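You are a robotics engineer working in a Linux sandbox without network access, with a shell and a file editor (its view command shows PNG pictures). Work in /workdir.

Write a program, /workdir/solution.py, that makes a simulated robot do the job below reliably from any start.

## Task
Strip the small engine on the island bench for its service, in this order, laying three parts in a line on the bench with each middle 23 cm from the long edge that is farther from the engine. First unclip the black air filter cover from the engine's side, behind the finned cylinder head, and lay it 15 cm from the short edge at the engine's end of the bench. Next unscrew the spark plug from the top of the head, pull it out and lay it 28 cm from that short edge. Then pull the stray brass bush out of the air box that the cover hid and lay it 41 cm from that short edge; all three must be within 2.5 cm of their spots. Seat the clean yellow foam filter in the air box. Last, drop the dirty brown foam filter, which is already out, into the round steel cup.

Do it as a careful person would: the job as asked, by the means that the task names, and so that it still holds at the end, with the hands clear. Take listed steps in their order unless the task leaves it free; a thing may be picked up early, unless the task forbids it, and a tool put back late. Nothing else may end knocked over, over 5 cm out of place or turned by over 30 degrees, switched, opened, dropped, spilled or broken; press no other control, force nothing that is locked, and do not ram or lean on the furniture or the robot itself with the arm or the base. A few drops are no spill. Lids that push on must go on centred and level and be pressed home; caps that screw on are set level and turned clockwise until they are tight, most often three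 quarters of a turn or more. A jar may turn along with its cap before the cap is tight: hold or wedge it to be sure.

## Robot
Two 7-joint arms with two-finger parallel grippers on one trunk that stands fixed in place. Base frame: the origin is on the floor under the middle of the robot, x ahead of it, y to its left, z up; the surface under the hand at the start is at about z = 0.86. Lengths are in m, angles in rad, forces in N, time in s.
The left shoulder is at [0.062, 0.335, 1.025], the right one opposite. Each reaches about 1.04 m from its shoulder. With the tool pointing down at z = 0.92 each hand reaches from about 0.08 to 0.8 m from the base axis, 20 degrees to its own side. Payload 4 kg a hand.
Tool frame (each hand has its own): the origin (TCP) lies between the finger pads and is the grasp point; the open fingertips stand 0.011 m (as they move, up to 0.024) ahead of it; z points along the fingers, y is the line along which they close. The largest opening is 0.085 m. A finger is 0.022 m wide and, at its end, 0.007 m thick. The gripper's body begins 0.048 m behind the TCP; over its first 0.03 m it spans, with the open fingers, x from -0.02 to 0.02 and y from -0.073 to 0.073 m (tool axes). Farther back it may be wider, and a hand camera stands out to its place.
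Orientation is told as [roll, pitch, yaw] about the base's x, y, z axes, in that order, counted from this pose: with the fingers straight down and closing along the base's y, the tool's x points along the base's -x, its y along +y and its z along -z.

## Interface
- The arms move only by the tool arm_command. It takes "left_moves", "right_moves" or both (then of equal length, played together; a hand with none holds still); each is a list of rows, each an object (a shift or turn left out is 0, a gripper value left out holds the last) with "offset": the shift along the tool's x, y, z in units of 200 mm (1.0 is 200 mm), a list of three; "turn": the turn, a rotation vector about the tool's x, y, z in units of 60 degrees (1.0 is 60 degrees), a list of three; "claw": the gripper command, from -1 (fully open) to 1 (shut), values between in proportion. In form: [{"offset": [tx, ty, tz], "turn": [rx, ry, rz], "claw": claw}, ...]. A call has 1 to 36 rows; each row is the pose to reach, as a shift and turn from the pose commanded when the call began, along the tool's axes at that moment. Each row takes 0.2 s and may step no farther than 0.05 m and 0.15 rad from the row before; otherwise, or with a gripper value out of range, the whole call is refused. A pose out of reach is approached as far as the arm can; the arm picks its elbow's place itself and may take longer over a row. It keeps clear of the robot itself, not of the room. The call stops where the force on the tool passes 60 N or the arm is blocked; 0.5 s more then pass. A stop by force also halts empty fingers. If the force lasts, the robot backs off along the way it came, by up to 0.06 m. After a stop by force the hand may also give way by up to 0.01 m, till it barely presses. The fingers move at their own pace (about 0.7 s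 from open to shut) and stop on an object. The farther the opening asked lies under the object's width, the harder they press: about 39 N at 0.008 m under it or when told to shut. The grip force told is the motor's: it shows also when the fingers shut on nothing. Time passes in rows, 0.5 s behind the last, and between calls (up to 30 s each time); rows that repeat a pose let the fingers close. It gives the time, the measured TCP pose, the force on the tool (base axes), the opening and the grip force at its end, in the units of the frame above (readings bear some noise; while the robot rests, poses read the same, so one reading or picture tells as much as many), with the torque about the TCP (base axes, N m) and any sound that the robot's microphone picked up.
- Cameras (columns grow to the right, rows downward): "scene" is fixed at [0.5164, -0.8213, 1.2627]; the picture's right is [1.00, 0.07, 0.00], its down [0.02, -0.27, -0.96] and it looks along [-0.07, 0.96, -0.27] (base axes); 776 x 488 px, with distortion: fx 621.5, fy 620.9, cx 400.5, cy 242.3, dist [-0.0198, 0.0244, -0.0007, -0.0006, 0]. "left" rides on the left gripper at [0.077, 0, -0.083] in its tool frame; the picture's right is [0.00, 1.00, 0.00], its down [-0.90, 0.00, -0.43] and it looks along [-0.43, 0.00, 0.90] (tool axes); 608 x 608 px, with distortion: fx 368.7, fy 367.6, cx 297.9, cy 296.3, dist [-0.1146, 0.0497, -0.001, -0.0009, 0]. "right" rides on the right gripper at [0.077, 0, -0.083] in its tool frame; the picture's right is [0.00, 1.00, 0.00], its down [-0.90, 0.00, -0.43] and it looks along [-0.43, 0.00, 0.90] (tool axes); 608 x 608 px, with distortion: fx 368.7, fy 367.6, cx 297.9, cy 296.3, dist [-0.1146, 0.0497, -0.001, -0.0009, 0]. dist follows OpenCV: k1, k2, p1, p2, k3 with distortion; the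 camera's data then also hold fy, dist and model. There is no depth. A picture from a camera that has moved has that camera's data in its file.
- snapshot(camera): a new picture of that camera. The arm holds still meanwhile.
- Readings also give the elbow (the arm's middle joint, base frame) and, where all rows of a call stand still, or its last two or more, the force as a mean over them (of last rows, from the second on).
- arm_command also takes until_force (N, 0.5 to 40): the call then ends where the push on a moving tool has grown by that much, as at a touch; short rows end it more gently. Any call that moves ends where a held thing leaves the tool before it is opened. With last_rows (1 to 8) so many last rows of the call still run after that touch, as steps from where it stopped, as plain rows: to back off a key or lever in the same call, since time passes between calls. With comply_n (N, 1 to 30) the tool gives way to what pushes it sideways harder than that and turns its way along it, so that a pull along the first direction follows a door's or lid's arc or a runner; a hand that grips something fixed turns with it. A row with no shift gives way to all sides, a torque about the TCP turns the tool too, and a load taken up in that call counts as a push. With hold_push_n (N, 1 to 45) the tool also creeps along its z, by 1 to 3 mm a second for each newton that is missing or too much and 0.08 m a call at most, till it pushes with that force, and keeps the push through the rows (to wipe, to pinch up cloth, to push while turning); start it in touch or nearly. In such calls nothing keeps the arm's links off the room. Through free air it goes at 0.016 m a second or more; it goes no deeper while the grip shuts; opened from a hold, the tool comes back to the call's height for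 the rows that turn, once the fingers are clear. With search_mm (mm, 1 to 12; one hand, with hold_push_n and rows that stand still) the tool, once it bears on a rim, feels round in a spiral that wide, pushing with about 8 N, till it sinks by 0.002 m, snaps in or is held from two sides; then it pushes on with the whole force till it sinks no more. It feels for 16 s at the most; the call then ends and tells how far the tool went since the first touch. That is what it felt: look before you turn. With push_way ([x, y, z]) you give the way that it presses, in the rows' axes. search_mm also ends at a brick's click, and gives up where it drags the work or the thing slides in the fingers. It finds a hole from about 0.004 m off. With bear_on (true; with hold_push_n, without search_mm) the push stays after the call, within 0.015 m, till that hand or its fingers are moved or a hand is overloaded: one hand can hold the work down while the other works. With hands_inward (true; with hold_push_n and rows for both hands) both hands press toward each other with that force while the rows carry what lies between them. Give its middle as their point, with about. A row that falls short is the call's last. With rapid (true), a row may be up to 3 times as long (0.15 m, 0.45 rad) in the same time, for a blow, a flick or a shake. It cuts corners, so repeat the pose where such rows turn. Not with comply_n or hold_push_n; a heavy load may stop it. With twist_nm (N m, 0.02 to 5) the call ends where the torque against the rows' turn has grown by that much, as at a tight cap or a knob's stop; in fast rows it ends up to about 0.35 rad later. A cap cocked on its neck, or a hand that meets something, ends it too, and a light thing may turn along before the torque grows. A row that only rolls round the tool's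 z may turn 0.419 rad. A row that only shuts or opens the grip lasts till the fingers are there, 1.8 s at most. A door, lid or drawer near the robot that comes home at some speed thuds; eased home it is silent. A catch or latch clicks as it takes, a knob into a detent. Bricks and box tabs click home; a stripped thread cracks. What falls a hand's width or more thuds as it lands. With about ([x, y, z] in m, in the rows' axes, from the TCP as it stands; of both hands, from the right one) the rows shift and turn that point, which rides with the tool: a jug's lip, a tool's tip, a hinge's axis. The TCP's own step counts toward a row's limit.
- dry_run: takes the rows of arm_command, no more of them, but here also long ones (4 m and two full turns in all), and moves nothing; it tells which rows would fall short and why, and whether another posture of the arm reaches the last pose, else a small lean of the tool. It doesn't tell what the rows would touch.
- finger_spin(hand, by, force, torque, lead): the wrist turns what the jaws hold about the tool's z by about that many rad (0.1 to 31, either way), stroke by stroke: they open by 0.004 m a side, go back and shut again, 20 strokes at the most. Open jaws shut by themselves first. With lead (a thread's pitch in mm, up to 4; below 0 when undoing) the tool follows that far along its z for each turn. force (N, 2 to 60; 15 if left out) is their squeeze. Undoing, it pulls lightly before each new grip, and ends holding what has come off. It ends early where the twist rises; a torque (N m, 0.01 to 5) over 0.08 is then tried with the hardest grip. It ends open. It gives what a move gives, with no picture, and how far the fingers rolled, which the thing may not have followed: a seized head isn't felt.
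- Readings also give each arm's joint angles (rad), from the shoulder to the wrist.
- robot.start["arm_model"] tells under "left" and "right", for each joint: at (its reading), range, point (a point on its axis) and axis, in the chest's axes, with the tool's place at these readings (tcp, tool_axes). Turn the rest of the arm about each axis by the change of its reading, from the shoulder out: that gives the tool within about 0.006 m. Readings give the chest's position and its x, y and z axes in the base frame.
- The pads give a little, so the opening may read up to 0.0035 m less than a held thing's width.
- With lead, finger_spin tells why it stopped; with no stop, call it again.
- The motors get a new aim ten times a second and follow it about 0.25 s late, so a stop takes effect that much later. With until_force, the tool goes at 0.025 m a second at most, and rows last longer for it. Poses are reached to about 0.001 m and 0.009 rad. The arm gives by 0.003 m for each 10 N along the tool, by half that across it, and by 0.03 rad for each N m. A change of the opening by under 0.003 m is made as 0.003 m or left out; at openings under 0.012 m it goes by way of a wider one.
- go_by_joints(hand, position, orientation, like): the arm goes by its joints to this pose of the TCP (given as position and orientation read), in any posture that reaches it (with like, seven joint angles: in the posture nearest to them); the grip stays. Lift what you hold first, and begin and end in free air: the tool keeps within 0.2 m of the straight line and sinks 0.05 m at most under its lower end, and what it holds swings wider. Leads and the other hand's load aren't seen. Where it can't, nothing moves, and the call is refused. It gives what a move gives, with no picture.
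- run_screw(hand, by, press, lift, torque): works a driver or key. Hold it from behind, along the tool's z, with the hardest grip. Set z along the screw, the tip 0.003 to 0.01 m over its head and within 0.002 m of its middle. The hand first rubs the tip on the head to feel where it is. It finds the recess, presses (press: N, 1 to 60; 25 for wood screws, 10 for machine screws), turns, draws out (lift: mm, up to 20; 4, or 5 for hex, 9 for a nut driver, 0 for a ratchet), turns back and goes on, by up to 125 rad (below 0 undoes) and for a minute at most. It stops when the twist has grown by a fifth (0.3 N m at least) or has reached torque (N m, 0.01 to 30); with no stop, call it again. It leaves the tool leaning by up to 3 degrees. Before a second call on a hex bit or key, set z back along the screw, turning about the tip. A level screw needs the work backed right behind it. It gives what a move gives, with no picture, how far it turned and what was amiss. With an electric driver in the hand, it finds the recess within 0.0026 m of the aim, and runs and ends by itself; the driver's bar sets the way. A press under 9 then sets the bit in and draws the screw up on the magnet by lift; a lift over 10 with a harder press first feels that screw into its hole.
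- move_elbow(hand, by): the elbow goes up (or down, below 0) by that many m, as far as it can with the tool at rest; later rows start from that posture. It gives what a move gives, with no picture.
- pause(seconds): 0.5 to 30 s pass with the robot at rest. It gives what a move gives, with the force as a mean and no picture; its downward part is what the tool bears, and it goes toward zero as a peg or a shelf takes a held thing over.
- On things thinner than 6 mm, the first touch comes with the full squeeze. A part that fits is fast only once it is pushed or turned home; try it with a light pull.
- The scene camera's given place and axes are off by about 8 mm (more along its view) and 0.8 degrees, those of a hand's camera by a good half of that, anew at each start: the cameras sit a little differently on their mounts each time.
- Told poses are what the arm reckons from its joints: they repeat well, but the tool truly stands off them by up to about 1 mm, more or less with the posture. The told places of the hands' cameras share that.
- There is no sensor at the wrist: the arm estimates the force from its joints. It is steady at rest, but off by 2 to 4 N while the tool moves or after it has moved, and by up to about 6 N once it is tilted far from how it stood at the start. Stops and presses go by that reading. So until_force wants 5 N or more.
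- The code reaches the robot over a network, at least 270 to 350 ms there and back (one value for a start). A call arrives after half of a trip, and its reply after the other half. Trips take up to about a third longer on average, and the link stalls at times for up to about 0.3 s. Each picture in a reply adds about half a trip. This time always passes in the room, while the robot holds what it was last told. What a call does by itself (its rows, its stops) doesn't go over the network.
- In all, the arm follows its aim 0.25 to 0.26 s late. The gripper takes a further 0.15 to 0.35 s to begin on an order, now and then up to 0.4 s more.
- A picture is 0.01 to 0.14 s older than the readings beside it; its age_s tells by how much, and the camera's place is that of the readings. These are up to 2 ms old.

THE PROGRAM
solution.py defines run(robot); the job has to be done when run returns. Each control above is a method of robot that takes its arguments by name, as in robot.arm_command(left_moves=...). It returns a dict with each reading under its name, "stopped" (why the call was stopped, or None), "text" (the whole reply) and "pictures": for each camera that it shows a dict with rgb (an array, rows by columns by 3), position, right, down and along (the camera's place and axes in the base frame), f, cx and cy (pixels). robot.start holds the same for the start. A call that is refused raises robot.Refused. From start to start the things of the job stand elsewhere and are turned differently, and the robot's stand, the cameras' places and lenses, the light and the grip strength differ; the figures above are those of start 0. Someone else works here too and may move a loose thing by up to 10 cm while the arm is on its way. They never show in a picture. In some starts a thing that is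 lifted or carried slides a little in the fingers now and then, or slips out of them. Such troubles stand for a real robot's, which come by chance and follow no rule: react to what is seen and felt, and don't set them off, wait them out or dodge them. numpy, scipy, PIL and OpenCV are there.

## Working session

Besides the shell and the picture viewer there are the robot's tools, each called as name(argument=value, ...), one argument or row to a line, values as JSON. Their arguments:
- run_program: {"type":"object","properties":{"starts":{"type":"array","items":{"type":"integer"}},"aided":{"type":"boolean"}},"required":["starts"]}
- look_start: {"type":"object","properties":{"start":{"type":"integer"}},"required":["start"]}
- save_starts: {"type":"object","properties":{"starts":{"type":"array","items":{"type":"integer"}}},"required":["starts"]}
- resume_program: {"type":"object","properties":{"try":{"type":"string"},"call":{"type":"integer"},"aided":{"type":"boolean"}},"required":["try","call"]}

Start 0 reads:
time_s: 0.0
left_position: [0.3376, 0.1663, 1.2545]
left_orientation: [0.0, 0.0, 0.002]
left_force: [0.0, 0.0, 0.0]
left_torque: [0.0, 0.0, 0.0]
left_finger_gap: 0.0851
left_grip_force: 0.1
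left_joint angles: [0.476, 0.077, -0.059, 1.103, 0.005, 1.962, 2.606]
left_elbow: [0.0909, 0.32, 1.444]
right_position: [0.3689, -0.0764, 1.2546]
right_orientation: [0.0, 0.0, -0.002]
right_force: [0.0, 0.0, 0.0]
right_torque: [0.0, 0.0, 0.0]
right_finger_gap: 0.0851
right_grip_force: 0.1
right_joint angles: [0.667, 0.279, -0.028, 0.85, 0.009, 2.014, 2.449]
right_elbow: [0.154, -0.2629, 1.4291]
chest position: [0.0, 0.0, 1.0248]
chest axes: [[1.0, 0.0, 0.0], [0.0, 1.0, 0.0], [0.0, 0.0, 1.0]]
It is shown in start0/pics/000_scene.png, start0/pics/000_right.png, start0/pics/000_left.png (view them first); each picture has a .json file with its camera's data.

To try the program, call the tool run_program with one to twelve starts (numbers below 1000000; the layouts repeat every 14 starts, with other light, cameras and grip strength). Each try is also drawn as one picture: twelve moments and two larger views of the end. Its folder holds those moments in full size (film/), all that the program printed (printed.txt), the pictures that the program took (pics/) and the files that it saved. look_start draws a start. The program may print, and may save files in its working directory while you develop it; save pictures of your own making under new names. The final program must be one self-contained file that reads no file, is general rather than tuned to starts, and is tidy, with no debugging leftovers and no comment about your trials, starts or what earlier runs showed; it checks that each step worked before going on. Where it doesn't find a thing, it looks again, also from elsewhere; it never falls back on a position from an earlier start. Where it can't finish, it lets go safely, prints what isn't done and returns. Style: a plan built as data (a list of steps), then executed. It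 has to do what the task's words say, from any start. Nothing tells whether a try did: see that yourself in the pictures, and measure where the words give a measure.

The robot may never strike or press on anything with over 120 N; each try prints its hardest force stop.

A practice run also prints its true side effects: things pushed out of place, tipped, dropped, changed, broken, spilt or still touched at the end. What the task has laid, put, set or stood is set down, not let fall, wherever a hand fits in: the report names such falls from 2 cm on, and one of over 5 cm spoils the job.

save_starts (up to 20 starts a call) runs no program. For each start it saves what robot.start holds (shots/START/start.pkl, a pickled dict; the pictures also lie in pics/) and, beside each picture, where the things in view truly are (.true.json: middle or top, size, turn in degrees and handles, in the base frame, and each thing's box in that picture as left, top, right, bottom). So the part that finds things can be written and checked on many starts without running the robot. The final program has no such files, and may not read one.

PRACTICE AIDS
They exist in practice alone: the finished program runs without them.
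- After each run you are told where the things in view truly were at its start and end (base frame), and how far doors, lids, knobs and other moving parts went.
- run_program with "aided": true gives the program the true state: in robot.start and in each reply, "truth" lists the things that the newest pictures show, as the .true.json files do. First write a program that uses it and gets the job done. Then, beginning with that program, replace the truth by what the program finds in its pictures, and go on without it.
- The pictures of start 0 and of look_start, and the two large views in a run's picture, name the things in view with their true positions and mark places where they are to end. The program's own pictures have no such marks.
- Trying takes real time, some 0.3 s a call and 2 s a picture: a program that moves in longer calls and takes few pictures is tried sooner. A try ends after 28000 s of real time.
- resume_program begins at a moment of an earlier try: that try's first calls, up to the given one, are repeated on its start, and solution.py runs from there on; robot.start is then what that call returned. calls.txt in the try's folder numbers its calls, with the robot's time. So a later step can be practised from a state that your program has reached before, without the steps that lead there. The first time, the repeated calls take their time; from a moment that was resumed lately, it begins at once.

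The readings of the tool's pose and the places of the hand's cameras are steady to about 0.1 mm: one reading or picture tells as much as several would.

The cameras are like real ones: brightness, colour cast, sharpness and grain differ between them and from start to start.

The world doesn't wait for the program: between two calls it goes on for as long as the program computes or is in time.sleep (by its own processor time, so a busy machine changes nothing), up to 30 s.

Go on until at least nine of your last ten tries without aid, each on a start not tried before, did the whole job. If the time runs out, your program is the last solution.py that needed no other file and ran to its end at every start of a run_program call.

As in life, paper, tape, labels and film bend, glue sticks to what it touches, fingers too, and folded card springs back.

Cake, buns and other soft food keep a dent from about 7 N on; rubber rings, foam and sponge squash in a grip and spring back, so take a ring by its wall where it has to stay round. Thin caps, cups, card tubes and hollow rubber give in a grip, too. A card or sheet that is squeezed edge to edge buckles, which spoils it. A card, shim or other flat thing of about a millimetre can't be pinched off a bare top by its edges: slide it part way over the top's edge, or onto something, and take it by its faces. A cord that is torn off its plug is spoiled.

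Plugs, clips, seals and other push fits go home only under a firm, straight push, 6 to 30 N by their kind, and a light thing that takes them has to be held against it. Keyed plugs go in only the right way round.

```bash
cd /workdir; ls -laR . | head -50; for f in start0/pics/*.json; do echo $f; cat $f; echo; done; nproc; free -g; python3 -V
```

```text
.:
total 16
drwxr-xr-x  4 agent agent 4096 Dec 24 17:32 .
drwxr-xr-x 22 root  root  4096 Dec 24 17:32 ..
drwxr-xr-x  2 agent agent 4096 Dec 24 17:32 pics
drwxr-xr-x  3 agent agent 4096 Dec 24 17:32 start0

./pics:
total 8
drwxr-xr-x 2 agent agent 4096 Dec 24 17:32 .
drwxr-xr-x 4 agent agent 4096 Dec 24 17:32 ..

./start0:
total 12
drwxr-xr-x 3 agent agent 4096 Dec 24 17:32 .
drwxr-xr-x 4 agent agent 4096 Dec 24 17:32 ..
drwxr-xr-x 2 agent agent 4096 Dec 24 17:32 pics

./start0/pics:
total 1384
drwxr-xr-x 2 agent agent   4096 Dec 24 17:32 .
drwxr-xr-x 3 agent agent   4096 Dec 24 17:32 ..
-rw-r--r-- 1 agent agent    276 Jan  1  1970 000_left.json
-rw-r--r-- 1 agent agent 417950 Jan  1  1970 000_left.png
-rw-r--r-- 1 agent agent    277 Jan  1  1970 000_right.json
-rw-r--r-- 1 agent agent 478398 Jan  1  1970 000_right.png
-rw-r--r-- 1 agent agent    278 Jan  1  1970 000_scene.json
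-rw-r--r-- 1 agent agent 494020 Jan  1  1970 000_scene.png
start0/pics/000_left.json
{"position": [0.2595, 0.1658, 1.3367], "right": [-0.0002, 1.0, -0.0014], "down": [0.9032, 0.0008, 0.4291], "along": [0.4291, -0.0012, -0.9032], "f": 368.7, "cx": 297.9, "cy": 296.3, "fy": 367.6, "dist": [-0.1146, 0.0497, -0.001, -0.0009, 0], "model": "radial", "age_s": 0.025}
start0/pics/000_right.json
{"position": [0.2924, -0.0755, 1.3382], "right": [0.0032, 1.0, -0.0012], "down": [0.9031, -0.0023, 0.4295], "along": [0.4295, -0.0025, -0.9031], "f": 368.7, "cx": 297.9, "cy": 296.3, "fy": 367.6, "dist": [-0.1146, 0.0497, -0.001, -0.0009, 0], "model": "radial", "age_s": 0.031}
start0/pics/000_scene.json
{"position": [0.5164, -0.8213, 1.2627], "right": [0.9975, 0.0712, 0.0], "down": [0.0194, -0.2716, -0.9622], "along": [-0.0685, 0.9598, -0.2723], "f": 621.5, "cx": 400.5, "cy": 242.3, "fy": 620.9, "dist": [-0.0198, 0.0244, -0.0007, -0.0006, 0], "model": "radial", "age_s": 0.075}
2
               total        used        free      shared  buff/cache   available
Mem:               3           0           3           0           0           3
Swap:              0           0           0
Python 3.13.15
```

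View /workdir/start0/pics/000_scene.png

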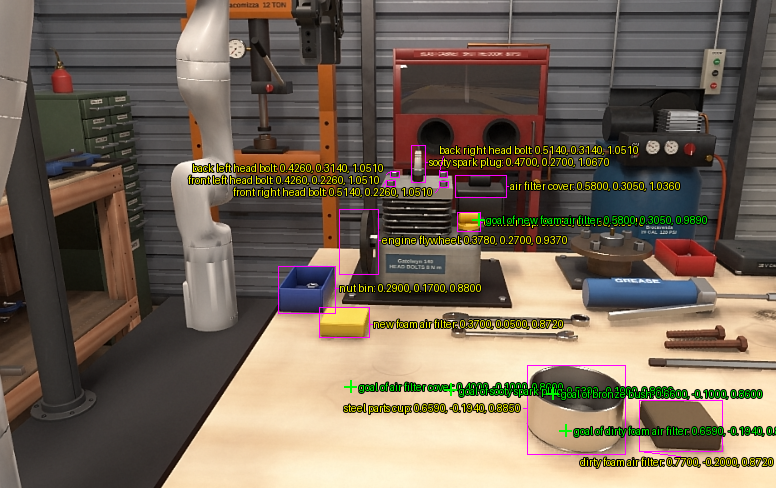

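View /workdir/start0/pics/000_right.png

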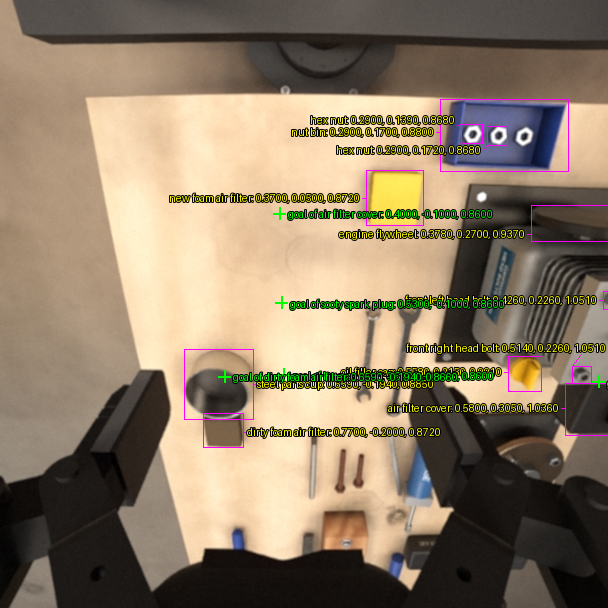

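View /workdir/start0/pics/000_left.png

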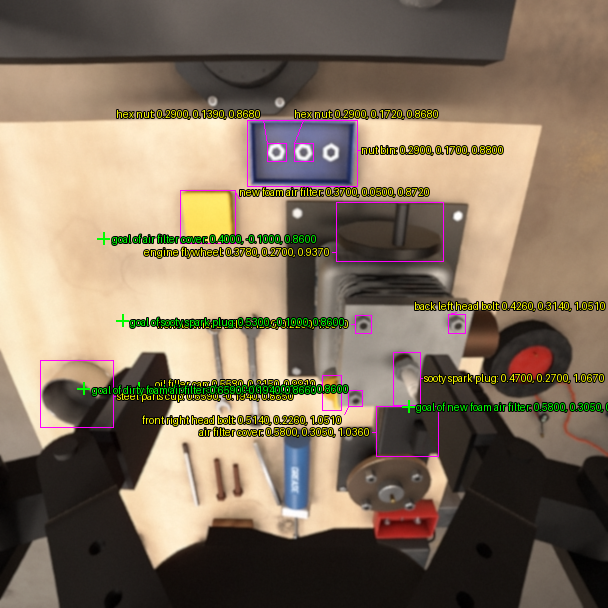

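save_starts(
  starts=[0,1,2,3,4,5,6,7,8,9,10,11,12,13],
)

```text
shots/0: start.pkl, pics/000_scene.true.json, pics/000_right.true.json, pics/000_left.true.json
shots/1: start.pkl, pics/000_scene.true.json, pics/000_right.true.json, pics/000_left.true.json
shots/2: start.pkl, pics/000_scene.true.json, pics/000_right.true.json, pics/000_left.true.json
shots/3: start.pkl, pics/000_scene.true.json, pics/000_right.true.json, pics/000_left.true.json
shots/4: start.pkl, pics/000_scene.true.json, pics/000_right.true.json, pics/000_left.true.json
shots/5: start.pkl, pics/000_scene.true.json, pics/000_right.true.json, pics/000_left.true.json
shots/6: start.pkl, pics/000_scene.true.json, pics/000_right.true.json, pics/000_left.true.json
shots/7: start.pkl, pics/000_scene.true.json, pics/000_right.true.json, pics/000_left.true.json
shots/8: start.pkl, pics/000_scene.true.json, pics/000_right.true.json, pics/000_left.true.json
shots/9: start.pkl, pics/000_scene.true.json, pics/000_right.true.json, pics/000_left.true.json
shots/10: start.pkl, pics/000_scene.true.json, pics/000_right.true.json, pics/000_left.true.json
shots/11: start.pkl, pics/000_scene.true.json, pics/000_right.true.json, pics/000_left.true.json
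shots/12: start.pkl, pics/000_scene.true.json, pics/000_right.true.json, pics/000_left.true.json
shots/13: start.pkl, pics/000_scene.true.json, pics/000_right.true.json, pics/000_left.true.json
```

```bash
cd /workdir; ls -R shots/0; for c in scene left right; do cat shots/0/pics/000_$c.true.json; echo; echo; done; python3 -c "
import pickle
d=pickle.load(open('shots/0/start.pkl','rb'))
for k,v in d.items():
    if k=='pictures':
        for c,p in v.items():
            print(c,{a:(b if a!='rgb' else b.shape) for a,b in p.items()})
    else: print(k,':',v)
"
```

```text
shots/0:
pics
start.pkl

shots/0/pics:
000_left.json
000_left.png
000_left.true.json
000_right.json
000_right.png
000_right.true.json
000_scene.json
000_scene.png
000_scene.true.json
{"time_s": 0.0, "things": [{"name": "air filter cover", "centre": [0.58, 0.305, 1.036], "size": [0.086, 0.082, 0.032], "yaw": 0.0, "tilt": 0, "foot_top_z": [1.02, 1.052], "box": [455, 175, 506, 197]}, {"name": "island bench top", "top": [1.05, 0.07, 0.86], "size": [1.56, 0.76], "yaw": 0.0}, {"name": "sooty spark plug", "centre": [0.47, 0.27, 1.067], "size": [0.024, 0.021, 0.065], "yaw": 0.0, "tilt": 0, "foot_top_z": [1.035, 1.1], "box": [411, 145, 425, 182]}, {"name": "new foam air filter", "centre": [0.37, 0.05, 0.872], "corners": [[0.339, 0.02, 0.873], [0.401, 0.02, 0.873], [0.401, 0.08, 0.873], [0.339, 0.08, 0.873]], "top_z": 0.884, "box": [319, 307, 369, 337]}, {"name": "engine air box", "top": [0.58, 0.305, 0.989], "size": [0.074, 0.07], "yaw": 0.0}, {"name": "dirty foam air filter", "centre": [0.77, -0.2, 0.872], "corners": [[0.739, -0.23, 0.873], [0.801, -0.23, 0.873], [0.801, -0.17, 0.873], [0.739, -0.17, 0.873]], "top_z": 0.884, "box": [639, 400, 722, 451]}, {"name": "steel parts cup", "centre": [0.659, -0.194, 0.885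], "size": [0.1, 0.1, 0.05], "yaw": -143.0, "tilt": 0, "foot_top_z": [0.86, 0.91], "box": [527, 365, 625, 454]}, {"name": "front left head bolt", "centre": [0.426, 0.226, 1.051], "moves": "turns", "axis": [0.0, 0.0, -1.0], "pivot": [0.426, 0.226, 1.046], "now": 150.0, "shut_open": [0.0, 240.0], "box": [386, 180, 395, 186]}, {"name": "back left head bolt", "centre": [0.426, 0.314, 1.051], "moves": "turns", "axis": [0.0, 0.0, -1.0], "pivot": [0.426, 0.314, 1.046], "now": 240.0, "shut_open": [0.0, 240.0], "box": [390, 171, 399, 177]}, {"name": "front right head bolt", "centre": [0.514, 0.226, 1.051], "moves": "turns", "axis": [0.0, 0.0, -1.0], "pivot": [0.514, 0.226, 1.046], "now": 150.0, "shut_open": [0.0, 240.0], "box": [439, 181, 448, 187]}, {"name": "back right head bolt", "centre": [0.514, 0.314, 1.051], "moves": "turns", "axis": [0.0, 0.0, -1.0], "pivot": [0.514, 0.314, 1.046], "now": 240.0, "shut_open": [0.0, 240.0], "box": [439, 171, 447, 177]}, {"name": "engine flywheel", "centre": [0.378, 0.27, 0.937], "handles": [[0.349, 0.27, 0.978]], "moves": "turns", "axis": [1.0, 0.0, 0.0], "pivot": [0.39, 0.27, 0.935], "now": 0.0, "shut_open": [0.0, 360.0], "box": [339, 209, 378, 274]}, {"name": "oil filler cap", "centre": [0.558, 0.215, 0.991], "size": [0.038, 0.038, 0.026], "yaw": 0.0, "tilt": 0, "foot_top_z": [0.978, 1.004], "box": [457, 212, 480, 231]}, {"name": "nut bin", "centre": [0.29, 0.17, 0.88], "size": [0.072, 0.12, 0.04], "yaw": -180.0, "tilt": 0, "foot_top_z": [0.86, 0.9], "box": [278, 266, 335, 313]}, {"name": "hex nut", "centre": [0.29, 0.172, 0.868], "size": [0.022, 0.019, 0.01], "yaw": -160.0, "tilt": 0, "foot_top_z": [0.863, 0.873]}, {"name": "hex nut", "centre": [0.29, 0.139, 0.868], "size": [0.022, 0.019, 0.01], "yaw": -140.0, "tilt": 0, "foot_top_z": [0.863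, 0.873]}]}

{"time_s": 0.0, "things": [{"name": "air filter cover", "centre": [0.58, 0.305, 1.036], "size": [0.086, 0.082, 0.032], "yaw": 0.0, "tilt": 0, "foot_top_z": [1.02, 1.052], "box": [376, 406, 438, 456]}, {"name": "island bench top", "top": [1.05, 0.07, 0.86], "size": [1.56, 0.76], "yaw": 0.0}, {"name": "sooty spark plug", "centre": [0.47, 0.27, 1.067], "size": [0.024, 0.021, 0.065], "yaw": 0.0, "tilt": 0, "foot_top_z": [1.035, 1.1], "box": [393, 352, 420, 405]}, {"name": "new foam air filter", "centre": [0.37, 0.05, 0.872], "corners": [[0.339, 0.02, 0.873], [0.401, 0.02, 0.873], [0.401, 0.08, 0.873], [0.339, 0.08, 0.873]], "top_z": 0.884, "box": [180, 190, 235, 243]}, {"name": "engine air box", "top": [0.58, 0.305, 0.989], "size": [0.074, 0.07], "yaw": 0.0}, {"name": "dirty foam air filter", "centre": [0.77, -0.2, 0.872], "corners": [[0.739, -0.23, 0.873], [0.801, -0.23, 0.873], [0.801, -0.17, 0.873], [0.739, -0.17, 0.873]], "top_z": 0.884}, {"name": "steel parts cup", "centre": [0.659, -0.194, 0.885], "size": [0.1, 0.1, 0.05], "yaw": -143.0, "tilt": 0, "foot_top_z": [0.86, 0.91], "box": [40, 360, 113, 427]}, {"name": "front left head bolt", "centre": [0.426, 0.226, 1.051], "moves": "turns", "axis": [0.0, 0.0, -1.0], "pivot": [0.426, 0.226, 1.046], "now": 150.0, "shut_open": [0.0, 240.0], "box": [355, 315, 371, 333]}, {"name": "back left head bolt", "centre": [0.426, 0.314, 1.051], "moves": "turns", "axis": [0.0, 0.0, -1.0], "pivot": [0.426, 0.314, 1.046], "now": 240.0, "shut_open": [0.0, 240.0], "box": [448, 314, 465, 333]}, {"name": "front right head bolt", "centre": [0.514, 0.226, 1.051], "moves": "turns", "axis": [0.0, 0.0, -1.0], "pivot": [0.514, 0.226, 1.046], "now": 150.0, "shut_open": [0.0, 240.0], "box": [348, 390, 362, 406]}, {"name": "back right head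 bolt", "centre": [0.514, 0.314, 1.051], "moves": "turns", "axis": [0.0, 0.0, -1.0], "pivot": [0.514, 0.314, 1.046], "now": 240.0, "shut_open": [0.0, 240.0]}, {"name": "engine flywheel", "centre": [0.378, 0.27, 0.937], "handles": [[0.349, 0.27, 0.978]], "moves": "turns", "axis": [1.0, 0.0, 0.0], "pivot": [0.39, 0.27, 0.935], "now": 0.0, "shut_open": [0.0, 360.0], "box": [336, 202, 443, 261]}, {"name": "oil filler cap", "centre": [0.558, 0.215, 0.991], "size": [0.038, 0.038, 0.026], "yaw": 0.0, "tilt": 0, "foot_top_z": [0.978, 1.004], "box": [322, 375, 341, 410]}, {"name": "nut bin", "centre": [0.29, 0.17, 0.88], "size": [0.072, 0.12, 0.04], "yaw": -180.0, "tilt": 0, "foot_top_z": [0.86, 0.9], "box": [247, 120, 357, 186]}, {"name": "hex nut", "centre": [0.29, 0.172, 0.868], "size": [0.022, 0.019, 0.01], "yaw": -160.0, "tilt": 0, "foot_top_z": [0.863, 0.873], "box": [294, 143, 313, 161]}, {"name": "hex nut", "centre": [0.29, 0.139, 0.868], "size": [0.022, 0.019, 0.01], "yaw": -140.0, "tilt": 0, "foot_top_z": [0.863, 0.873], "box": [267, 143, 286, 161]}]}

{"time_s": 0.0, "things": [{"name": "air filter cover", "centre": [0.58, 0.305, 1.036], "size": [0.086, 0.082, 0.032], "yaw": 0.0, "tilt": 0, "foot_top_z": [1.02, 1.052], "box": [565, 383, 615, 435]}, {"name": "island bench top", "top": [1.05, 0.07, 0.86], "size": [1.56, 0.76], "yaw": 0.0}, {"name": "sooty spark plug", "centre": [0.47, 0.27, 1.067], "size": [0.024, 0.021, 0.065], "yaw": 0.0, "tilt": 0, "foot_top_z": [1.035, 1.1]}, {"name": "new foam air filter", "centre": [0.37, 0.05, 0.872], "corners": [[0.339, 0.02, 0.873], [0.401, 0.02, 0.873], [0.401, 0.08, 0.873], [0.339, 0.08, 0.873]], "top_z": 0.884, "box": [366, 170, 423, 225]}, {"name": "engine air box", "top": [0.58, 0.305, 0.989], "size": [0.074, 0.07], "yaw":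 0.0}, {"name": "dirty foam air filter", "centre": [0.77, -0.2, 0.872], "corners": [[0.739, -0.23, 0.873], [0.801, -0.23, 0.873], [0.801, -0.17, 0.873], [0.739, -0.17, 0.873]], "top_z": 0.884, "box": [203, 413, 243, 447]}, {"name": "steel parts cup", "centre": [0.659, -0.194, 0.885], "size": [0.1, 0.1, 0.05], "yaw": -143.0, "tilt": 0, "foot_top_z": [0.86, 0.91], "box": [184, 349, 253, 419]}, {"name": "front left head bolt", "centre": [0.426, 0.226, 1.051], "moves": "turns", "axis": [0.0, 0.0, -1.0], "pivot": [0.426, 0.226, 1.046], "now": 150.0, "shut_open": [0.0, 240.0], "box": [603, 291, 616, 309]}, {"name": "back left head bolt", "centre": [0.426, 0.314, 1.051], "moves": "turns", "axis": [0.0, 0.0, -1.0], "pivot": [0.426, 0.314, 1.046], "now": 240.0, "shut_open": [0.0, 240.0]}, {"name": "front right head bolt", "centre": [0.514, 0.226, 1.051], "moves": "turns", "axis": [0.0, 0.0, -1.0], "pivot": [0.514, 0.226, 1.046], "now": 150.0, "shut_open": [0.0, 240.0], "box": [572, 366, 591, 383]}, {"name": "back right head bolt", "centre": [0.514, 0.314, 1.051], "moves": "turns", "axis": [0.0, 0.0, -1.0], "pivot": [0.514, 0.314, 1.046], "now": 240.0, "shut_open": [0.0, 240.0]}, {"name": "engine flywheel", "centre": [0.378, 0.27, 0.937], "handles": [[0.349, 0.27, 0.978]], "moves": "turns", "axis": [1.0, 0.0, 0.0], "pivot": [0.39, 0.27, 0.935], "now": 0.0, "shut_open": [0.0, 360.0], "box": [531, 205, 616, 241]}, {"name": "oil filler cap", "centre": [0.558, 0.215, 0.991], "size": [0.038, 0.038, 0.026], "yaw": 0.0, "tilt": 0, "foot_top_z": [0.978, 1.004], "box": [508, 356, 541, 391]}, {"name": "nut bin", "centre": [0.29, 0.17, 0.88], "size": [0.072, 0.12, 0.04], "yaw": -180.0, "tilt": 0, "foot_top_z": [0.86, 0.9], "box": [440, 99, 568, 171]}, {"name": "hex nut", "centre": [0.29, 0.172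, 0.868], "size": [0.022, 0.019, 0.01], "yaw": -160.0, "tilt": 0, "foot_top_z": [0.863, 0.873], "box": [487, 126, 507, 145]}, {"name": "hex nut", "centre": [0.29, 0.139, 0.868], "size": [0.022, 0.019, 0.01], "yaw": -140.0, "tilt": 0, "foot_top_z": [0.863, 0.873], "box": [461, 124, 482, 143]}]}

stopped : None
text : time_s: 0.0
left_position: [0.3376, 0.1663, 1.2545]
left_orientation: [0.0, 0.0, 0.002]
left_force: [0.0, 0.0, 0.0]
left_torque: [0.0, 0.0, 0.0]
left_finger_gap: 0.0851
left_grip_force: 0.1
left_joint angles: [0.476, 0.077, -0.059, 1.103, 0.005, 1.962, 2.606]
left_elbow: [0.0909, 0.32, 1.444]
right_position: [0.3689, -0.0764, 1.2546]
right_orientation: [0.0, 0.0, -0.002]
right_force: [0.0, 0.0, 0.0]
right_torque: [0.0, 0.0, 0.0]
right_finger_gap: 0.0851
right_grip_force: 0.1
right_joint angles: [0.667, 0.279, -0.028, 0.85, 0.009, 2.014, 2.449]
right_elbow: [0.154, -0.2629, 1.4291]
chest position: [0.0, 0.0, 1.0248]
chest axes: [[1.0, 0.0, 0.0], [0.0, 1.0, 0.0], [0.0, 0.0, 1.0]]
time_s : 0.0
left_position : [0.3376, 0.1663, 1.2545]
left_orientation : [0.0, 0.0, 0.002]
left_force : [0.0, 0.0, 0.0]
left_torque : [0.0, 0.0, 0.0]
left_finger_gap : 0.0851
left_grip_force : 0.1
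left_joint angles : [0.476, 0.077, -0.059, 1.103, 0.005, 1.962, 2.606]
left_elbow : [0.0909, 0.32, 1.444]
right_position : [0.3689, -0.0764, 1.2546]
right_orientation : [0.0, 0.0, -0.002]
right_force : [0.0, 0.0, 0.0]
right_torque : [0.0, 0.0, 0.0]
right_finger_gap : 0.0851
right_grip_force : 0.1
right_joint angles : [0.667, 0.279, -0.028, 0.85, 0.009, 2.014, 2.449]
right_elbow : [0.154, -0.2629, 1.4291]
chest position : [0.0, 0.0, 1.0248]
chest axes : [[1.0, 0.0, 0.0], [0.0, 1.0, 0.0], [0.0, 0.0, 1.0]]
scene {'position': array([ 0.5164, -0.8213,  1.2627]), 'right': array([0.9975, 0.0712, 0.    ]), 'down': array([ 0.0194, -0.2716, -0.9622]), 'along': array([-0.0685,  0.9598, -0.2723]), 'f': 621.5, 'cx': 400.5, 'cy': 242.3, 'fy': 620.9, 'dist': array([-0.0198,  0.0244, -0.0007, -0.0006,  0.    ]), 'model': 'radial', 'age_s': 0.075, 'rgb': (488, 776, 3)}
right {'position': array([ 0.2924, -0.0755,  1.3382]), 'right': array([ 0.0032,  1.    , -0.0012]), 'down': array([ 0.9031, -0.0023,  0.4295]), 'along': array([ 0.4295, -0.0025, -0.9031]), 'f': 368.7, 'cx': 297.9, 'cy': 296.3, 'fy': 367.6, 'dist': array([-0.1146,  0.0497, -0.001 , -0.0009,  0.    ]), 'model': 'radial', 'age_s': 0.031, 'rgb': (608, 608, 3)}
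left {'position': array([0.2595, 0.1658, 1.3367]), 'right': array([-2.0e-04,  1.0e+00, -1.4e-03]), 'down': array([9.032e-01, 8.000e-04, 4.291e-01]), 'along': array([ 0.4291, -0.0012, -0.9032]), 'f': 368.7, 'cx': 297.9, 'cy': 296.3, 'fy': 367.6, 'dist': array([-0.1146,  0.0497, -0.001 , -0.0009,  0.    ]), 'model': 'radial', 'age_s': 0.025, 'rgb': (608, 608, 3)}
arm_model : {'left': {'at': [0.47717, 0.07662, -0.05899, 1.10357, 0.00489, 1.96158, 2.60647], 'range': [[-3.05433, 3.05433], [-2.19911, 2.19911], [-3.05433, 3.05433], [0.03491, 2.53073], [-3.05433, 3.05433], [-2.04204, 2.04204], [-3.05433, 3.05433]], 'point': [[0.06, 0.33, -0.1284], [0.0625, 0.3348, 0.0], [0.0797, 0.333, 0.2098], [0.0907, 0.3202, 0.4196], [0.2534, 0.2166, 0.499], [0.3376, 0.1665, 0.5393], [0.3375, 0.1664, 0.3718]], 'axis': [[0.0, 0.0, -1.0], [0.4593, 0.8883, 0.0], [0.068, -0.0351, 0.9971], [0.5107, 0.8597, -0.0045], [0.7958, -0.4708, 0.3808], [0.5091, 0.8607, 0.0], [-0.0001, 0.0001, -1.0]], 'slides': [False, False, False, False, False, False, False], 'tcp': [0.3375, 0.1664, 0.2298], 'tool_axes': [[-1.0, -0.001, 0.0001], [-0.001, 1.0, 0.0001], [-0.0001, 0.0001, -1.0]]}, 'right': {'at': [0.66706, 0.27873, -0.02827, 0.84928, 0.00855, 2.01341, 2.44852], 'range': [[-3.05433, 3.05433], [-2.19911, 2.19911], [-3.05433, 3.05433], [0.03491, 2.53073], [-3.05433, 3.05433], [-2.04204, 2.04204], [-3.05433, 3.05433]], 'point': [[0.06, -0.33, -0.1284], [0.0633, -0.3342, 0.0], [0.1127, -0.3034, 0.2023], [0.1541, -0.2627, 0.4046], [0.2952, -0.1378, 0.494], [0.3689, -0.0767, 0.5394], [0.3688, -0.0766, 0.3719]], 'axis': [[0.0, 0.0, 1.0], [-0.6187, 0.7856, 0.0], [-0.2161, -0.1702, -0.9614], [-0.6399, 0.7684, 0.0078], [-0.6964, -0.5756, -0.4286], [-0.637, 0.7708, 0.0], [-0.0003, -0.0003, 1.0]], 'slides': [False, False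, False, False, False, False, False], 'tcp': [0.3689, -0.0765, 0.2299], 'tool_axes': [[-1.0, 0.0025, -0.0003], [0.0025, 1.0, 0.0003], [0.0003, 0.0003, -1.0]]}}
```

```bash
cd /workdir; cat > summ.py <<'E'
import json,pickle,sys
for s in map(int,sys.argv[1:]):
    d=pickle.load(open(f'shots/{s}/start.pkl','rb'))
    T={}
    for c in ('scene','left','right'):
        for t in json.load(open(f'shots/{s}/pics/000_{c}.true.json'))['things']:
            T.setdefault(t['name'],t)
    print('==',s,d['left_position'],d['right_position'],d['left_orientation'],d['chest position'],'scene',d['pictures']['scene']['position'],d['pictures']['scene']['along'],d['pictures']['scene']['f'],d['pictures']['left']['f'],d['pictures']['left']['rgb'].shape)
    for n,t in T.items():
        if 'bolt' in n or 'nut' in n and 'bin' not in n: continue
        print('   ',n,t.get('centre',t.get('top')),t.get('size'),t.get('yaw'),t.get('corners',[''])[:2])
E
python3 summ.py $(seq 0 13)
python3 -c "
from PIL import Image
for c in ('scene','left','right'):
    ims=[Image.open(f'shots/{s}/pics/000_{c}.png') for s in range(14)]
    w,h=ims[0].size
    w,h=(520,327) if c=='scene' else (420,420)
    M=Image.new('RGB',(w*4,h*4))
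    for i,im in enumerate(ims): M.paste(im.resize((w,h)),(i%4*w,i//4*h))
    M.save(f'm_{c}.png')
"
```

```text
== 0 [0.3376, 0.1663, 1.2545] [0.3689, -0.0764, 1.2546] [0.0, 0.0, 0.002] [0.0, 0.0, 1.0248] scene [ 0.5164 -0.8213  1.2627] [-0.0685  0.9598 -0.2723] 621.5 368.7 (608, 608, 3)
    air filter cover [0.58, 0.305, 1.036] [0.086, 0.082, 0.032] 0.0 ['']
    island bench top [1.05, 0.07, 0.86] [1.56, 0.76] 0.0 ['']
    sooty spark plug [0.47, 0.27, 1.067] [0.024, 0.021, 0.065] 0.0 ['']
    new foam air filter [0.37, 0.05, 0.872] None None [[0.339, 0.02, 0.873], [0.401, 0.02, 0.873]]
    engine air box [0.58, 0.305, 0.989] [0.074, 0.07] 0.0 ['']
    dirty foam air filter [0.77, -0.2, 0.872] None None [[0.739, -0.23, 0.873], [0.801, -0.23, 0.873]]
    steel parts cup [0.659, -0.194, 0.885] [0.1, 0.1, 0.05] -143.0 ['']
    engine flywheel [0.378, 0.27, 0.937] None None ['']
    oil filler cap [0.558, 0.215, 0.991] [0.038, 0.038, 0.026] 0.0 ['']
    nut bin [0.29, 0.17, 0.88] [0.072, 0.12, 0.04] -180.0 ['']
== 1 [0.2467, 0.626, 1.2547] [0.3665, -0.0855, 1.2544] [0.0, 0.0, 0.0] [0.0001, -0.0001, 1.0248] scene [ 1.0182 -0.9721  1.3513] [-0.4765  0.8375 -0.2675] 652.2 368.7 (608, 608, 3)
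    air filter cover [0.58, 0.405, 1.036] [0.086, 0.082, 0.032] 0.0 ['']
    island bench top [1.05, 0.17, 0.86] [1.56, 0.76] 0.0 ['']
    sooty spark plug [0.47, 0.37, 1.067] [0.024, 0.021, 0.065] 0.0 ['']
    new foam air filter [0.37, 0.15, 0.872] None None [[0.339, 0.12, 0.873], [0.401, 0.12, 0.873]]
    engine air box [0.58, 0.405, 0.989] [0.074, 0.07] 0.0 ['']
    dirty foam air filter [0.77, -0.1, 0.872] None None [[0.739, -0.13, 0.873], [0.801, -0.13, 0.873]]
    steel parts cup [0.659, -0.179, 0.885] [0.1, 0.1, 0.05] 75.0 ['']
    engine flywheel [0.378, 0.37, 0.937] None None ['']
== 2 [0.2685, 0.6113, 1.2547] [0.358, -0.1163, 1.2541] [0.0, 0.0, 0.0] [-0.0001, 0.0002, 1.0248] scene [ 0.9357 -0.6764  1.2168] [-0.5773  0.7724 -0.2647] 539.5 368.7 (608, 608, 3)
    air filter cover [0.63, 0.355, 1.036] [0.086, 0.082, 0.032] 0.0 ['']
    island bench top [1.1, 0.12, 0.86] [1.56, 0.76] 0.0 ['']
    sooty spark plug [0.52, 0.32, 1.067] [0.024, 0.021, 0.065] 0.0 ['']
    new foam air filter [0.42, 0.1, 0.872] None None [[0.389, 0.07, 0.873], [0.451, 0.07, 0.873]]
    engine air box [0.63, 0.355, 0.989] [0.074, 0.07] 0.0 ['']
    dirty foam air filter [0.82, -0.15, 0.872] None None [[0.789, -0.18, 0.873], [0.851, -0.18, 0.873]]
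    steel parts cup [0.44, -0.175, 0.885] [0.1, 0.1, 0.05] 78.0 ['']
== 3 [0.3179, 0.2012, 1.2548] [0.348, -0.1436, 1.2539] [0.0, 0.0, 0.0] [-0.0, -0.0002, 1.0249] scene [ 0.6276 -0.7902  1.3127] [-0.3167  0.8808 -0.352 ] 546.1 368.7 (608, 608, 3)
    air filter cover [0.53, 0.305, 1.036] [0.086, 0.082, 0.032] 0.0 ['']
    island bench top [1.0, 0.07, 0.86] [1.56, 0.76] 0.0 ['']
    sooty spark plug [0.42, 0.27, 1.067] [0.024, 0.021, 0.065] 0.0 ['']
    new foam air filter [0.32, 0.05, 0.872] None None [[0.289, 0.02, 0.873], [0.351, 0.02, 0.873]]
    engine air box [0.53, 0.305, 0.989] [0.074, 0.07] 0.0 ['']
    dirty foam air filter [0.72, -0.2, 0.872] None None [[0.688, -0.23, 0.873], [0.751, -0.23, 0.873]]
    steel parts cup [0.378, -0.23, 0.885] [0.1, 0.1, 0.05] -115.0 ['']
    engine flywheel [0.328, 0.27, 0.937] None None ['']
    oil filler cap [0.508, 0.215, 0.991] [0.038, 0.038, 0.026] 0.0 ['']
    nut bin [0.24, 0.17, 0.88] [0.072, 0.12, 0.04] 180.0 ['']
== 4 [0.3178, 0.2011, 1.2544] [0.3617, -0.1042, 1.2548] [0.0, 0.0, -0.001] [-0.0, -0.0002, 1.0249] scene [ 0.2909 -0.7544  1.3554] [ 0.1364  0.9081 -0.3959] 527.9 368.7 (608, 608, 3)
    air filter cover [0.53, 0.355, 1.036] [0.086, 0.082, 0.032] 0.0 ['']
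    island bench top [1.0, 0.12, 0.86] [1.56, 0.76] 0.0 ['']
    sooty spark plug [0.42, 0.32, 1.067] [0.024, 0.021, 0.065] 0.0 ['']
    new foam air filter [0.32, 0.1, 0.872] None None [[0.289, 0.07, 0.873], [0.352, 0.07, 0.873]]
    engine air box [0.53, 0.355, 0.989] [0.074, 0.07] 0.0 ['']
    dirty foam air filter [0.72, -0.15, 0.872] None None [[0.688, -0.18, 0.873], [0.751, -0.18, 0.873]]
    steel parts cup [0.437, -0.22, 0.885] [0.1, 0.1, 0.05] 146.0 ['']
    oil filler cap [0.508, 0.265, 0.991] [0.038, 0.038, 0.026] 0.0 ['']
    engine flywheel [0.328, 0.32, 0.937] None None ['']
    nut bin [0.24, 0.22, 0.88] [0.072, 0.12, 0.04] 180.0 ['']
== 5 [0.2731, 0.6058, 1.2545] [0.365, -0.0916, 1.2546] [0.0, 0.002, 0.0] [-0.0001, 0.0, 1.0249] scene [ 0.4805 -0.7897  1.2817] [-0.0224  0.9536 -0.3001] 596.1 368.7 (608, 608, 3)
    air filter cover [0.63, 0.355, 1.036] [0.086, 0.082, 0.032] 0.0 ['']
    island bench top [1.1, 0.12, 0.86] [1.56, 0.76] 0.0 ['']
    sooty spark plug [0.52, 0.32, 1.067] [0.024, 0.021, 0.065] 0.0 ['']
    new foam air filter [0.42, 0.1, 0.872] None None [[0.389, 0.07, 0.873], [0.451, 0.07, 0.873]]
    engine air box [0.63, 0.355, 0.989] [0.074, 0.07] 0.0 ['']
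    dirty foam air filter [0.82, -0.15, 0.872] None None [[0.789, -0.18, 0.873], [0.851, -0.18, 0.873]]
    steel parts cup [0.447, -0.206, 0.885] [0.1, 0.1, 0.05] -162.0 ['']
== 6 [0.32, 0.1978, 1.2543] [0.3663, -0.0857, 1.2546] [0.0, 0.0, 0.0] [0.0002, 0.0001, 1.0247] scene [ 0.6679 -1.1129  1.4371] [-0.2323  0.9139 -0.333 ] 652.2 368.7 (608, 608, 3)
    air filter cover [0.53, 0.305, 1.036] [0.086, 0.082, 0.032] 0.0 ['']
    island bench top [1.0, 0.07, 0.86] [1.56, 0.76] 0.0 ['']
    sooty spark plug [0.42, 0.27, 1.067] [0.024, 0.021, 0.065] 0.0 ['']
    new foam air filter [0.32, 0.05, 0.872] None None [[0.289, 0.02, 0.873], [0.351, 0.02, 0.873]]
    engine air box [0.53, 0.305, 0.989] [0.074, 0.07] 0.0 ['']
    dirty foam air filter [0.72, -0.2, 0.872] None None [[0.689, -0.23, 0.873], [0.751, -0.23, 0.873]]
    steel parts cup [0.571, -0.218, 0.885] [0.1, 0.1, 0.05] 96.0 ['']
    engine flywheel [0.328, 0.27, 0.937] None None ['']
    oil filler cap [0.508, 0.215, 0.991] [0.038, 0.038, 0.026] 0.0 ['']
    nut bin [0.24, 0.17, 0.88] [0.072, 0.12, 0.04] -180.0 ['']
== 7 [0.3165, 0.2034, 1.2548] [0.3695, -0.0665, 1.2555] [0.002, -0.002, 0.0] [-0.0, -0.0001, 1.0251] scene [ 0.7365 -1.4048  1.6719] [-0.2212  0.8953 -0.3866] 652.2 368.7 (608, 608, 3)
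    air filter cover [0.53, 0.355, 1.036] [0.086, 0.082, 0.032] 0.0 ['']
    island bench top [1.0, 0.12, 0.86] [1.56, 0.76] 0.0 ['']
    sooty spark plug [0.42, 0.32, 1.067] [0.024, 0.021, 0.065] 0.0 ['']
    new foam air filter [0.32, 0.1, 0.872] None None [[0.289, 0.07, 0.873], [0.352, 0.07, 0.873]]
    engine air box [0.53, 0.355, 0.989] [0.074, 0.07] 0.0 ['']
    dirty foam air filter [0.72, -0.15, 0.872] None None [[0.688, -0.18, 0.873], [0.751, -0.18, 0.873]]
    steel parts cup [0.537, -0.198, 0.885] [0.1, 0.1, 0.05] -5.0 ['']
    oil filler cap [0.508, 0.265, 0.991] [0.038, 0.038, 0.026] 0.0 ['']
    engine flywheel [0.328, 0.32, 0.937] None None ['']
    nut bin [0.24, 0.22, 0.88] [0.072, 0.12, 0.04] 180.0 ['']
== 8 [0.3289, 0.1832, 1.2546] [0.3685, -0.0752, 1.2551] [0.0, -0.002, 0.002] [-0.0, -0.0, 1.0248] scene [ 0.8365 -0.7234  1.2533] [-0.5641  0.767  -0.3057] 529.8 368.7 (608, 608, 3)
    air filter cover [0.53, 0.305, 1.036] [0.086, 0.082, 0.032] 0.0 ['']
    island bench top [1.0, 0.07, 0.86] [1.56, 0.76] 0.0 ['']
    sooty spark plug [0.42, 0.27, 1.067] [0.024, 0.021, 0.065] 0.0 ['']
    new foam air filter [0.32, 0.05, 0.872] None None [[0.289, 0.02, 0.873], [0.351, 0.02, 0.873]]
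    engine air box [0.53, 0.305, 0.989] [0.074, 0.07] 0.0 ['']
    dirty foam air filter [0.72, -0.2, 0.872] None None [[0.689, -0.23, 0.873], [0.751, -0.23, 0.873]]
    steel parts cup [0.396, -0.255, 0.885] [0.1, 0.1, 0.05] 103.0 ['']
    oil filler cap [0.508, 0.215, 0.991] [0.038, 0.038, 0.026] 0.0 ['']
    engine flywheel [0.328, 0.27, 0.937] None None ['']
    nut bin [0.24, 0.17, 0.88] [0.072, 0.12, 0.04] -180.0 ['']
== 9 [0.2461, 0.6264, 1.2547] [0.3688, -0.0771, 1.2548] [0.0, 0.0, 0.0] [0.0001, -0.0001, 1.0249] scene [ 0.6421 -0.7209  1.3414] [-0.229   0.899  -0.3733] 550.5 368.7 (608, 608, 3)
    air filter cover [0.58, 0.405, 1.036] [0.086, 0.082, 0.032] 0.0 ['']
    island bench top [1.05, 0.17, 0.86] [1.56, 0.76] 0.0 ['']
    sooty spark plug [0.47, 0.37, 1.067] [0.024, 0.021, 0.065] 0.0 ['']
    new foam air filter [0.37, 0.15, 0.872] None None [[0.339, 0.12, 0.873], [0.402, 0.12, 0.873]]
    engine air box [0.58, 0.405, 0.989] [0.074, 0.07] 0.0 ['']
    dirty foam air filter [0.77, -0.1, 0.872] None None [[0.738, -0.13, 0.873], [0.801, -0.13, 0.873]]
    steel parts cup [0.619, -0.176, 0.885] [0.1, 0.1, 0.05] -81.0 ['']
    engine flywheel [0.378, 0.37, 0.937] None None ['']
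== 10 [0.2599, 0.6158, 1.255] [0.3734, -0.0411, 1.2545] [0.0, 0.0, 0.0] [0.0, -0.0001, 1.0248] scene [ 0.2877 -0.7739  1.246 ] [ 0.2429  0.932  -0.269 ] 598.3 368.7 (608, 608, 3)
    air filter cover [0.53, 0.355, 1.036] [0.086, 0.082, 0.032] 0.0 ['']
    island bench top [1.0, 0.12, 0.86] [1.56, 0.76] 0.0 ['']
    sooty spark plug [0.42, 0.32, 1.067] [0.024, 0.021, 0.065] 0.0 ['']
    new foam air filter [0.32, 0.1, 0.872] None None [[0.289, 0.07, 0.873], [0.352, 0.07, 0.873]]
    engine air box [0.53, 0.355, 0.989] [0.074, 0.07] 0.0 ['']
    dirty foam air filter [0.72, -0.15, 0.872] None None [[0.688, -0.18, 0.873], [0.751, -0.18, 0.873]]
    steel parts cup [0.335, -0.174, 0.885] [0.1, 0.1, 0.05] -125.0 ['']
    oil filler cap [0.508, 0.265, 0.991] [0.038, 0.038, 0.026] 0.0 ['']
    engine flywheel [0.328, 0.32, 0.937] None None ['']
== 11 [0.2637, 0.6147, 1.2544] [0.3628, -0.0997, 1.2547] [0.0, 0.0, 0.0] [0.0, 0.0001, 1.0248] scene [ 0.6424 -0.7296  1.3869] [-0.3245  0.8412 -0.4326] 515.6 368.7 (608, 608, 3)
    air filter cover [0.58, 0.355, 1.036] [0.086, 0.082, 0.032] 0.0 ['']
    island bench top [1.05, 0.12, 0.86] [1.56, 0.76] 0.0 ['']
    sooty spark plug [0.47, 0.32, 1.067] [0.024, 0.021, 0.065] 0.0 ['']
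    new foam air filter [0.37, 0.1, 0.872] None None [[0.339, 0.07, 0.873], [0.402, 0.07, 0.873]]
    engine air box [0.58, 0.355, 0.989] [0.074, 0.07] 0.0 ['']
    dirty foam air filter [0.77, -0.15, 0.872] None None [[0.738, -0.18, 0.873], [0.801, -0.18, 0.873]]
    steel parts cup [0.337, -0.17, 0.885] [0.1, 0.1, 0.05] -11.0 ['']
    engine flywheel [0.378, 0.32, 0.937] None None ['']
== 12 [0.2922, 0.5914, 1.2549] [0.3582, -0.1156, 1.2546] [-0.002, 0.0, 0.0] [0.0, -0.0001, 1.0248] scene [ 0.6663 -1.0879  1.4254] [-0.2357  0.9134 -0.3319] 652.2 368.7 (608, 608, 3)
    air filter cover [0.53, 0.305, 1.036] [0.086, 0.082, 0.032] 0.0 ['']
    island bench top [1.0, 0.07, 0.86] [1.56, 0.76] 0.0 ['']
    sooty spark plug [0.42, 0.27, 1.067] [0.024, 0.021, 0.065] 0.0 ['']
    new foam air filter [0.32, 0.05, 0.872] None None [[0.289, 0.02, 0.873], [0.351, 0.02, 0.873]]
    engine air box [0.53, 0.305, 0.989] [0.074, 0.07] 0.0 ['']
    dirty foam air filter [0.72, -0.2, 0.872] None None [[0.689, -0.23, 0.873], [0.751, -0.23, 0.873]]
    steel parts cup [0.464, -0.265, 0.885] [0.1, 0.1, 0.05] 167.0 ['']
== 13 [0.3112, 0.2111, 1.2548] [0.364, -0.0937, 1.2553] [0.0, 0.0, 0.0] [-0.0, 0.0, 1.0247] scene [ 0.5014 -1.0573  1.5378] [-0.0869  0.9091 -0.4073] 652.2 368.7 (608, 608, 3)
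    air filter cover [0.53, 0.355, 1.036] [0.086, 0.082, 0.032] 0.0 ['']
    island bench top [1.0, 0.12, 0.86] [1.56, 0.76] 0.0 ['']
    sooty spark plug [0.42, 0.32, 1.067] [0.024, 0.021, 0.065] 0.0 ['']
    new foam air filter [0.32, 0.1, 0.872] None None [[0.289, 0.07, 0.873], [0.351, 0.07, 0.873]]
    engine air box [0.53, 0.355, 0.989] [0.074, 0.07] 0.0 ['']
    dirty foam air filter [0.72, -0.15, 0.872] None None [[0.689, -0.18, 0.873], [0.751, -0.18, 0.873]]
    steel parts cup [0.554, -0.183, 0.885] [0.1, 0.1, 0.05] 132.0 ['']
    oil filler cap [0.508, 0.265, 0.991] [0.038, 0.038, 0.026] 0.0 ['']
    engine flywheel [0.328, 0.32, 0.937] None None ['']
    nut bin [0.24, 0.22, 0.88] [0.072, 0.12, 0.04] -180.0 ['']
```

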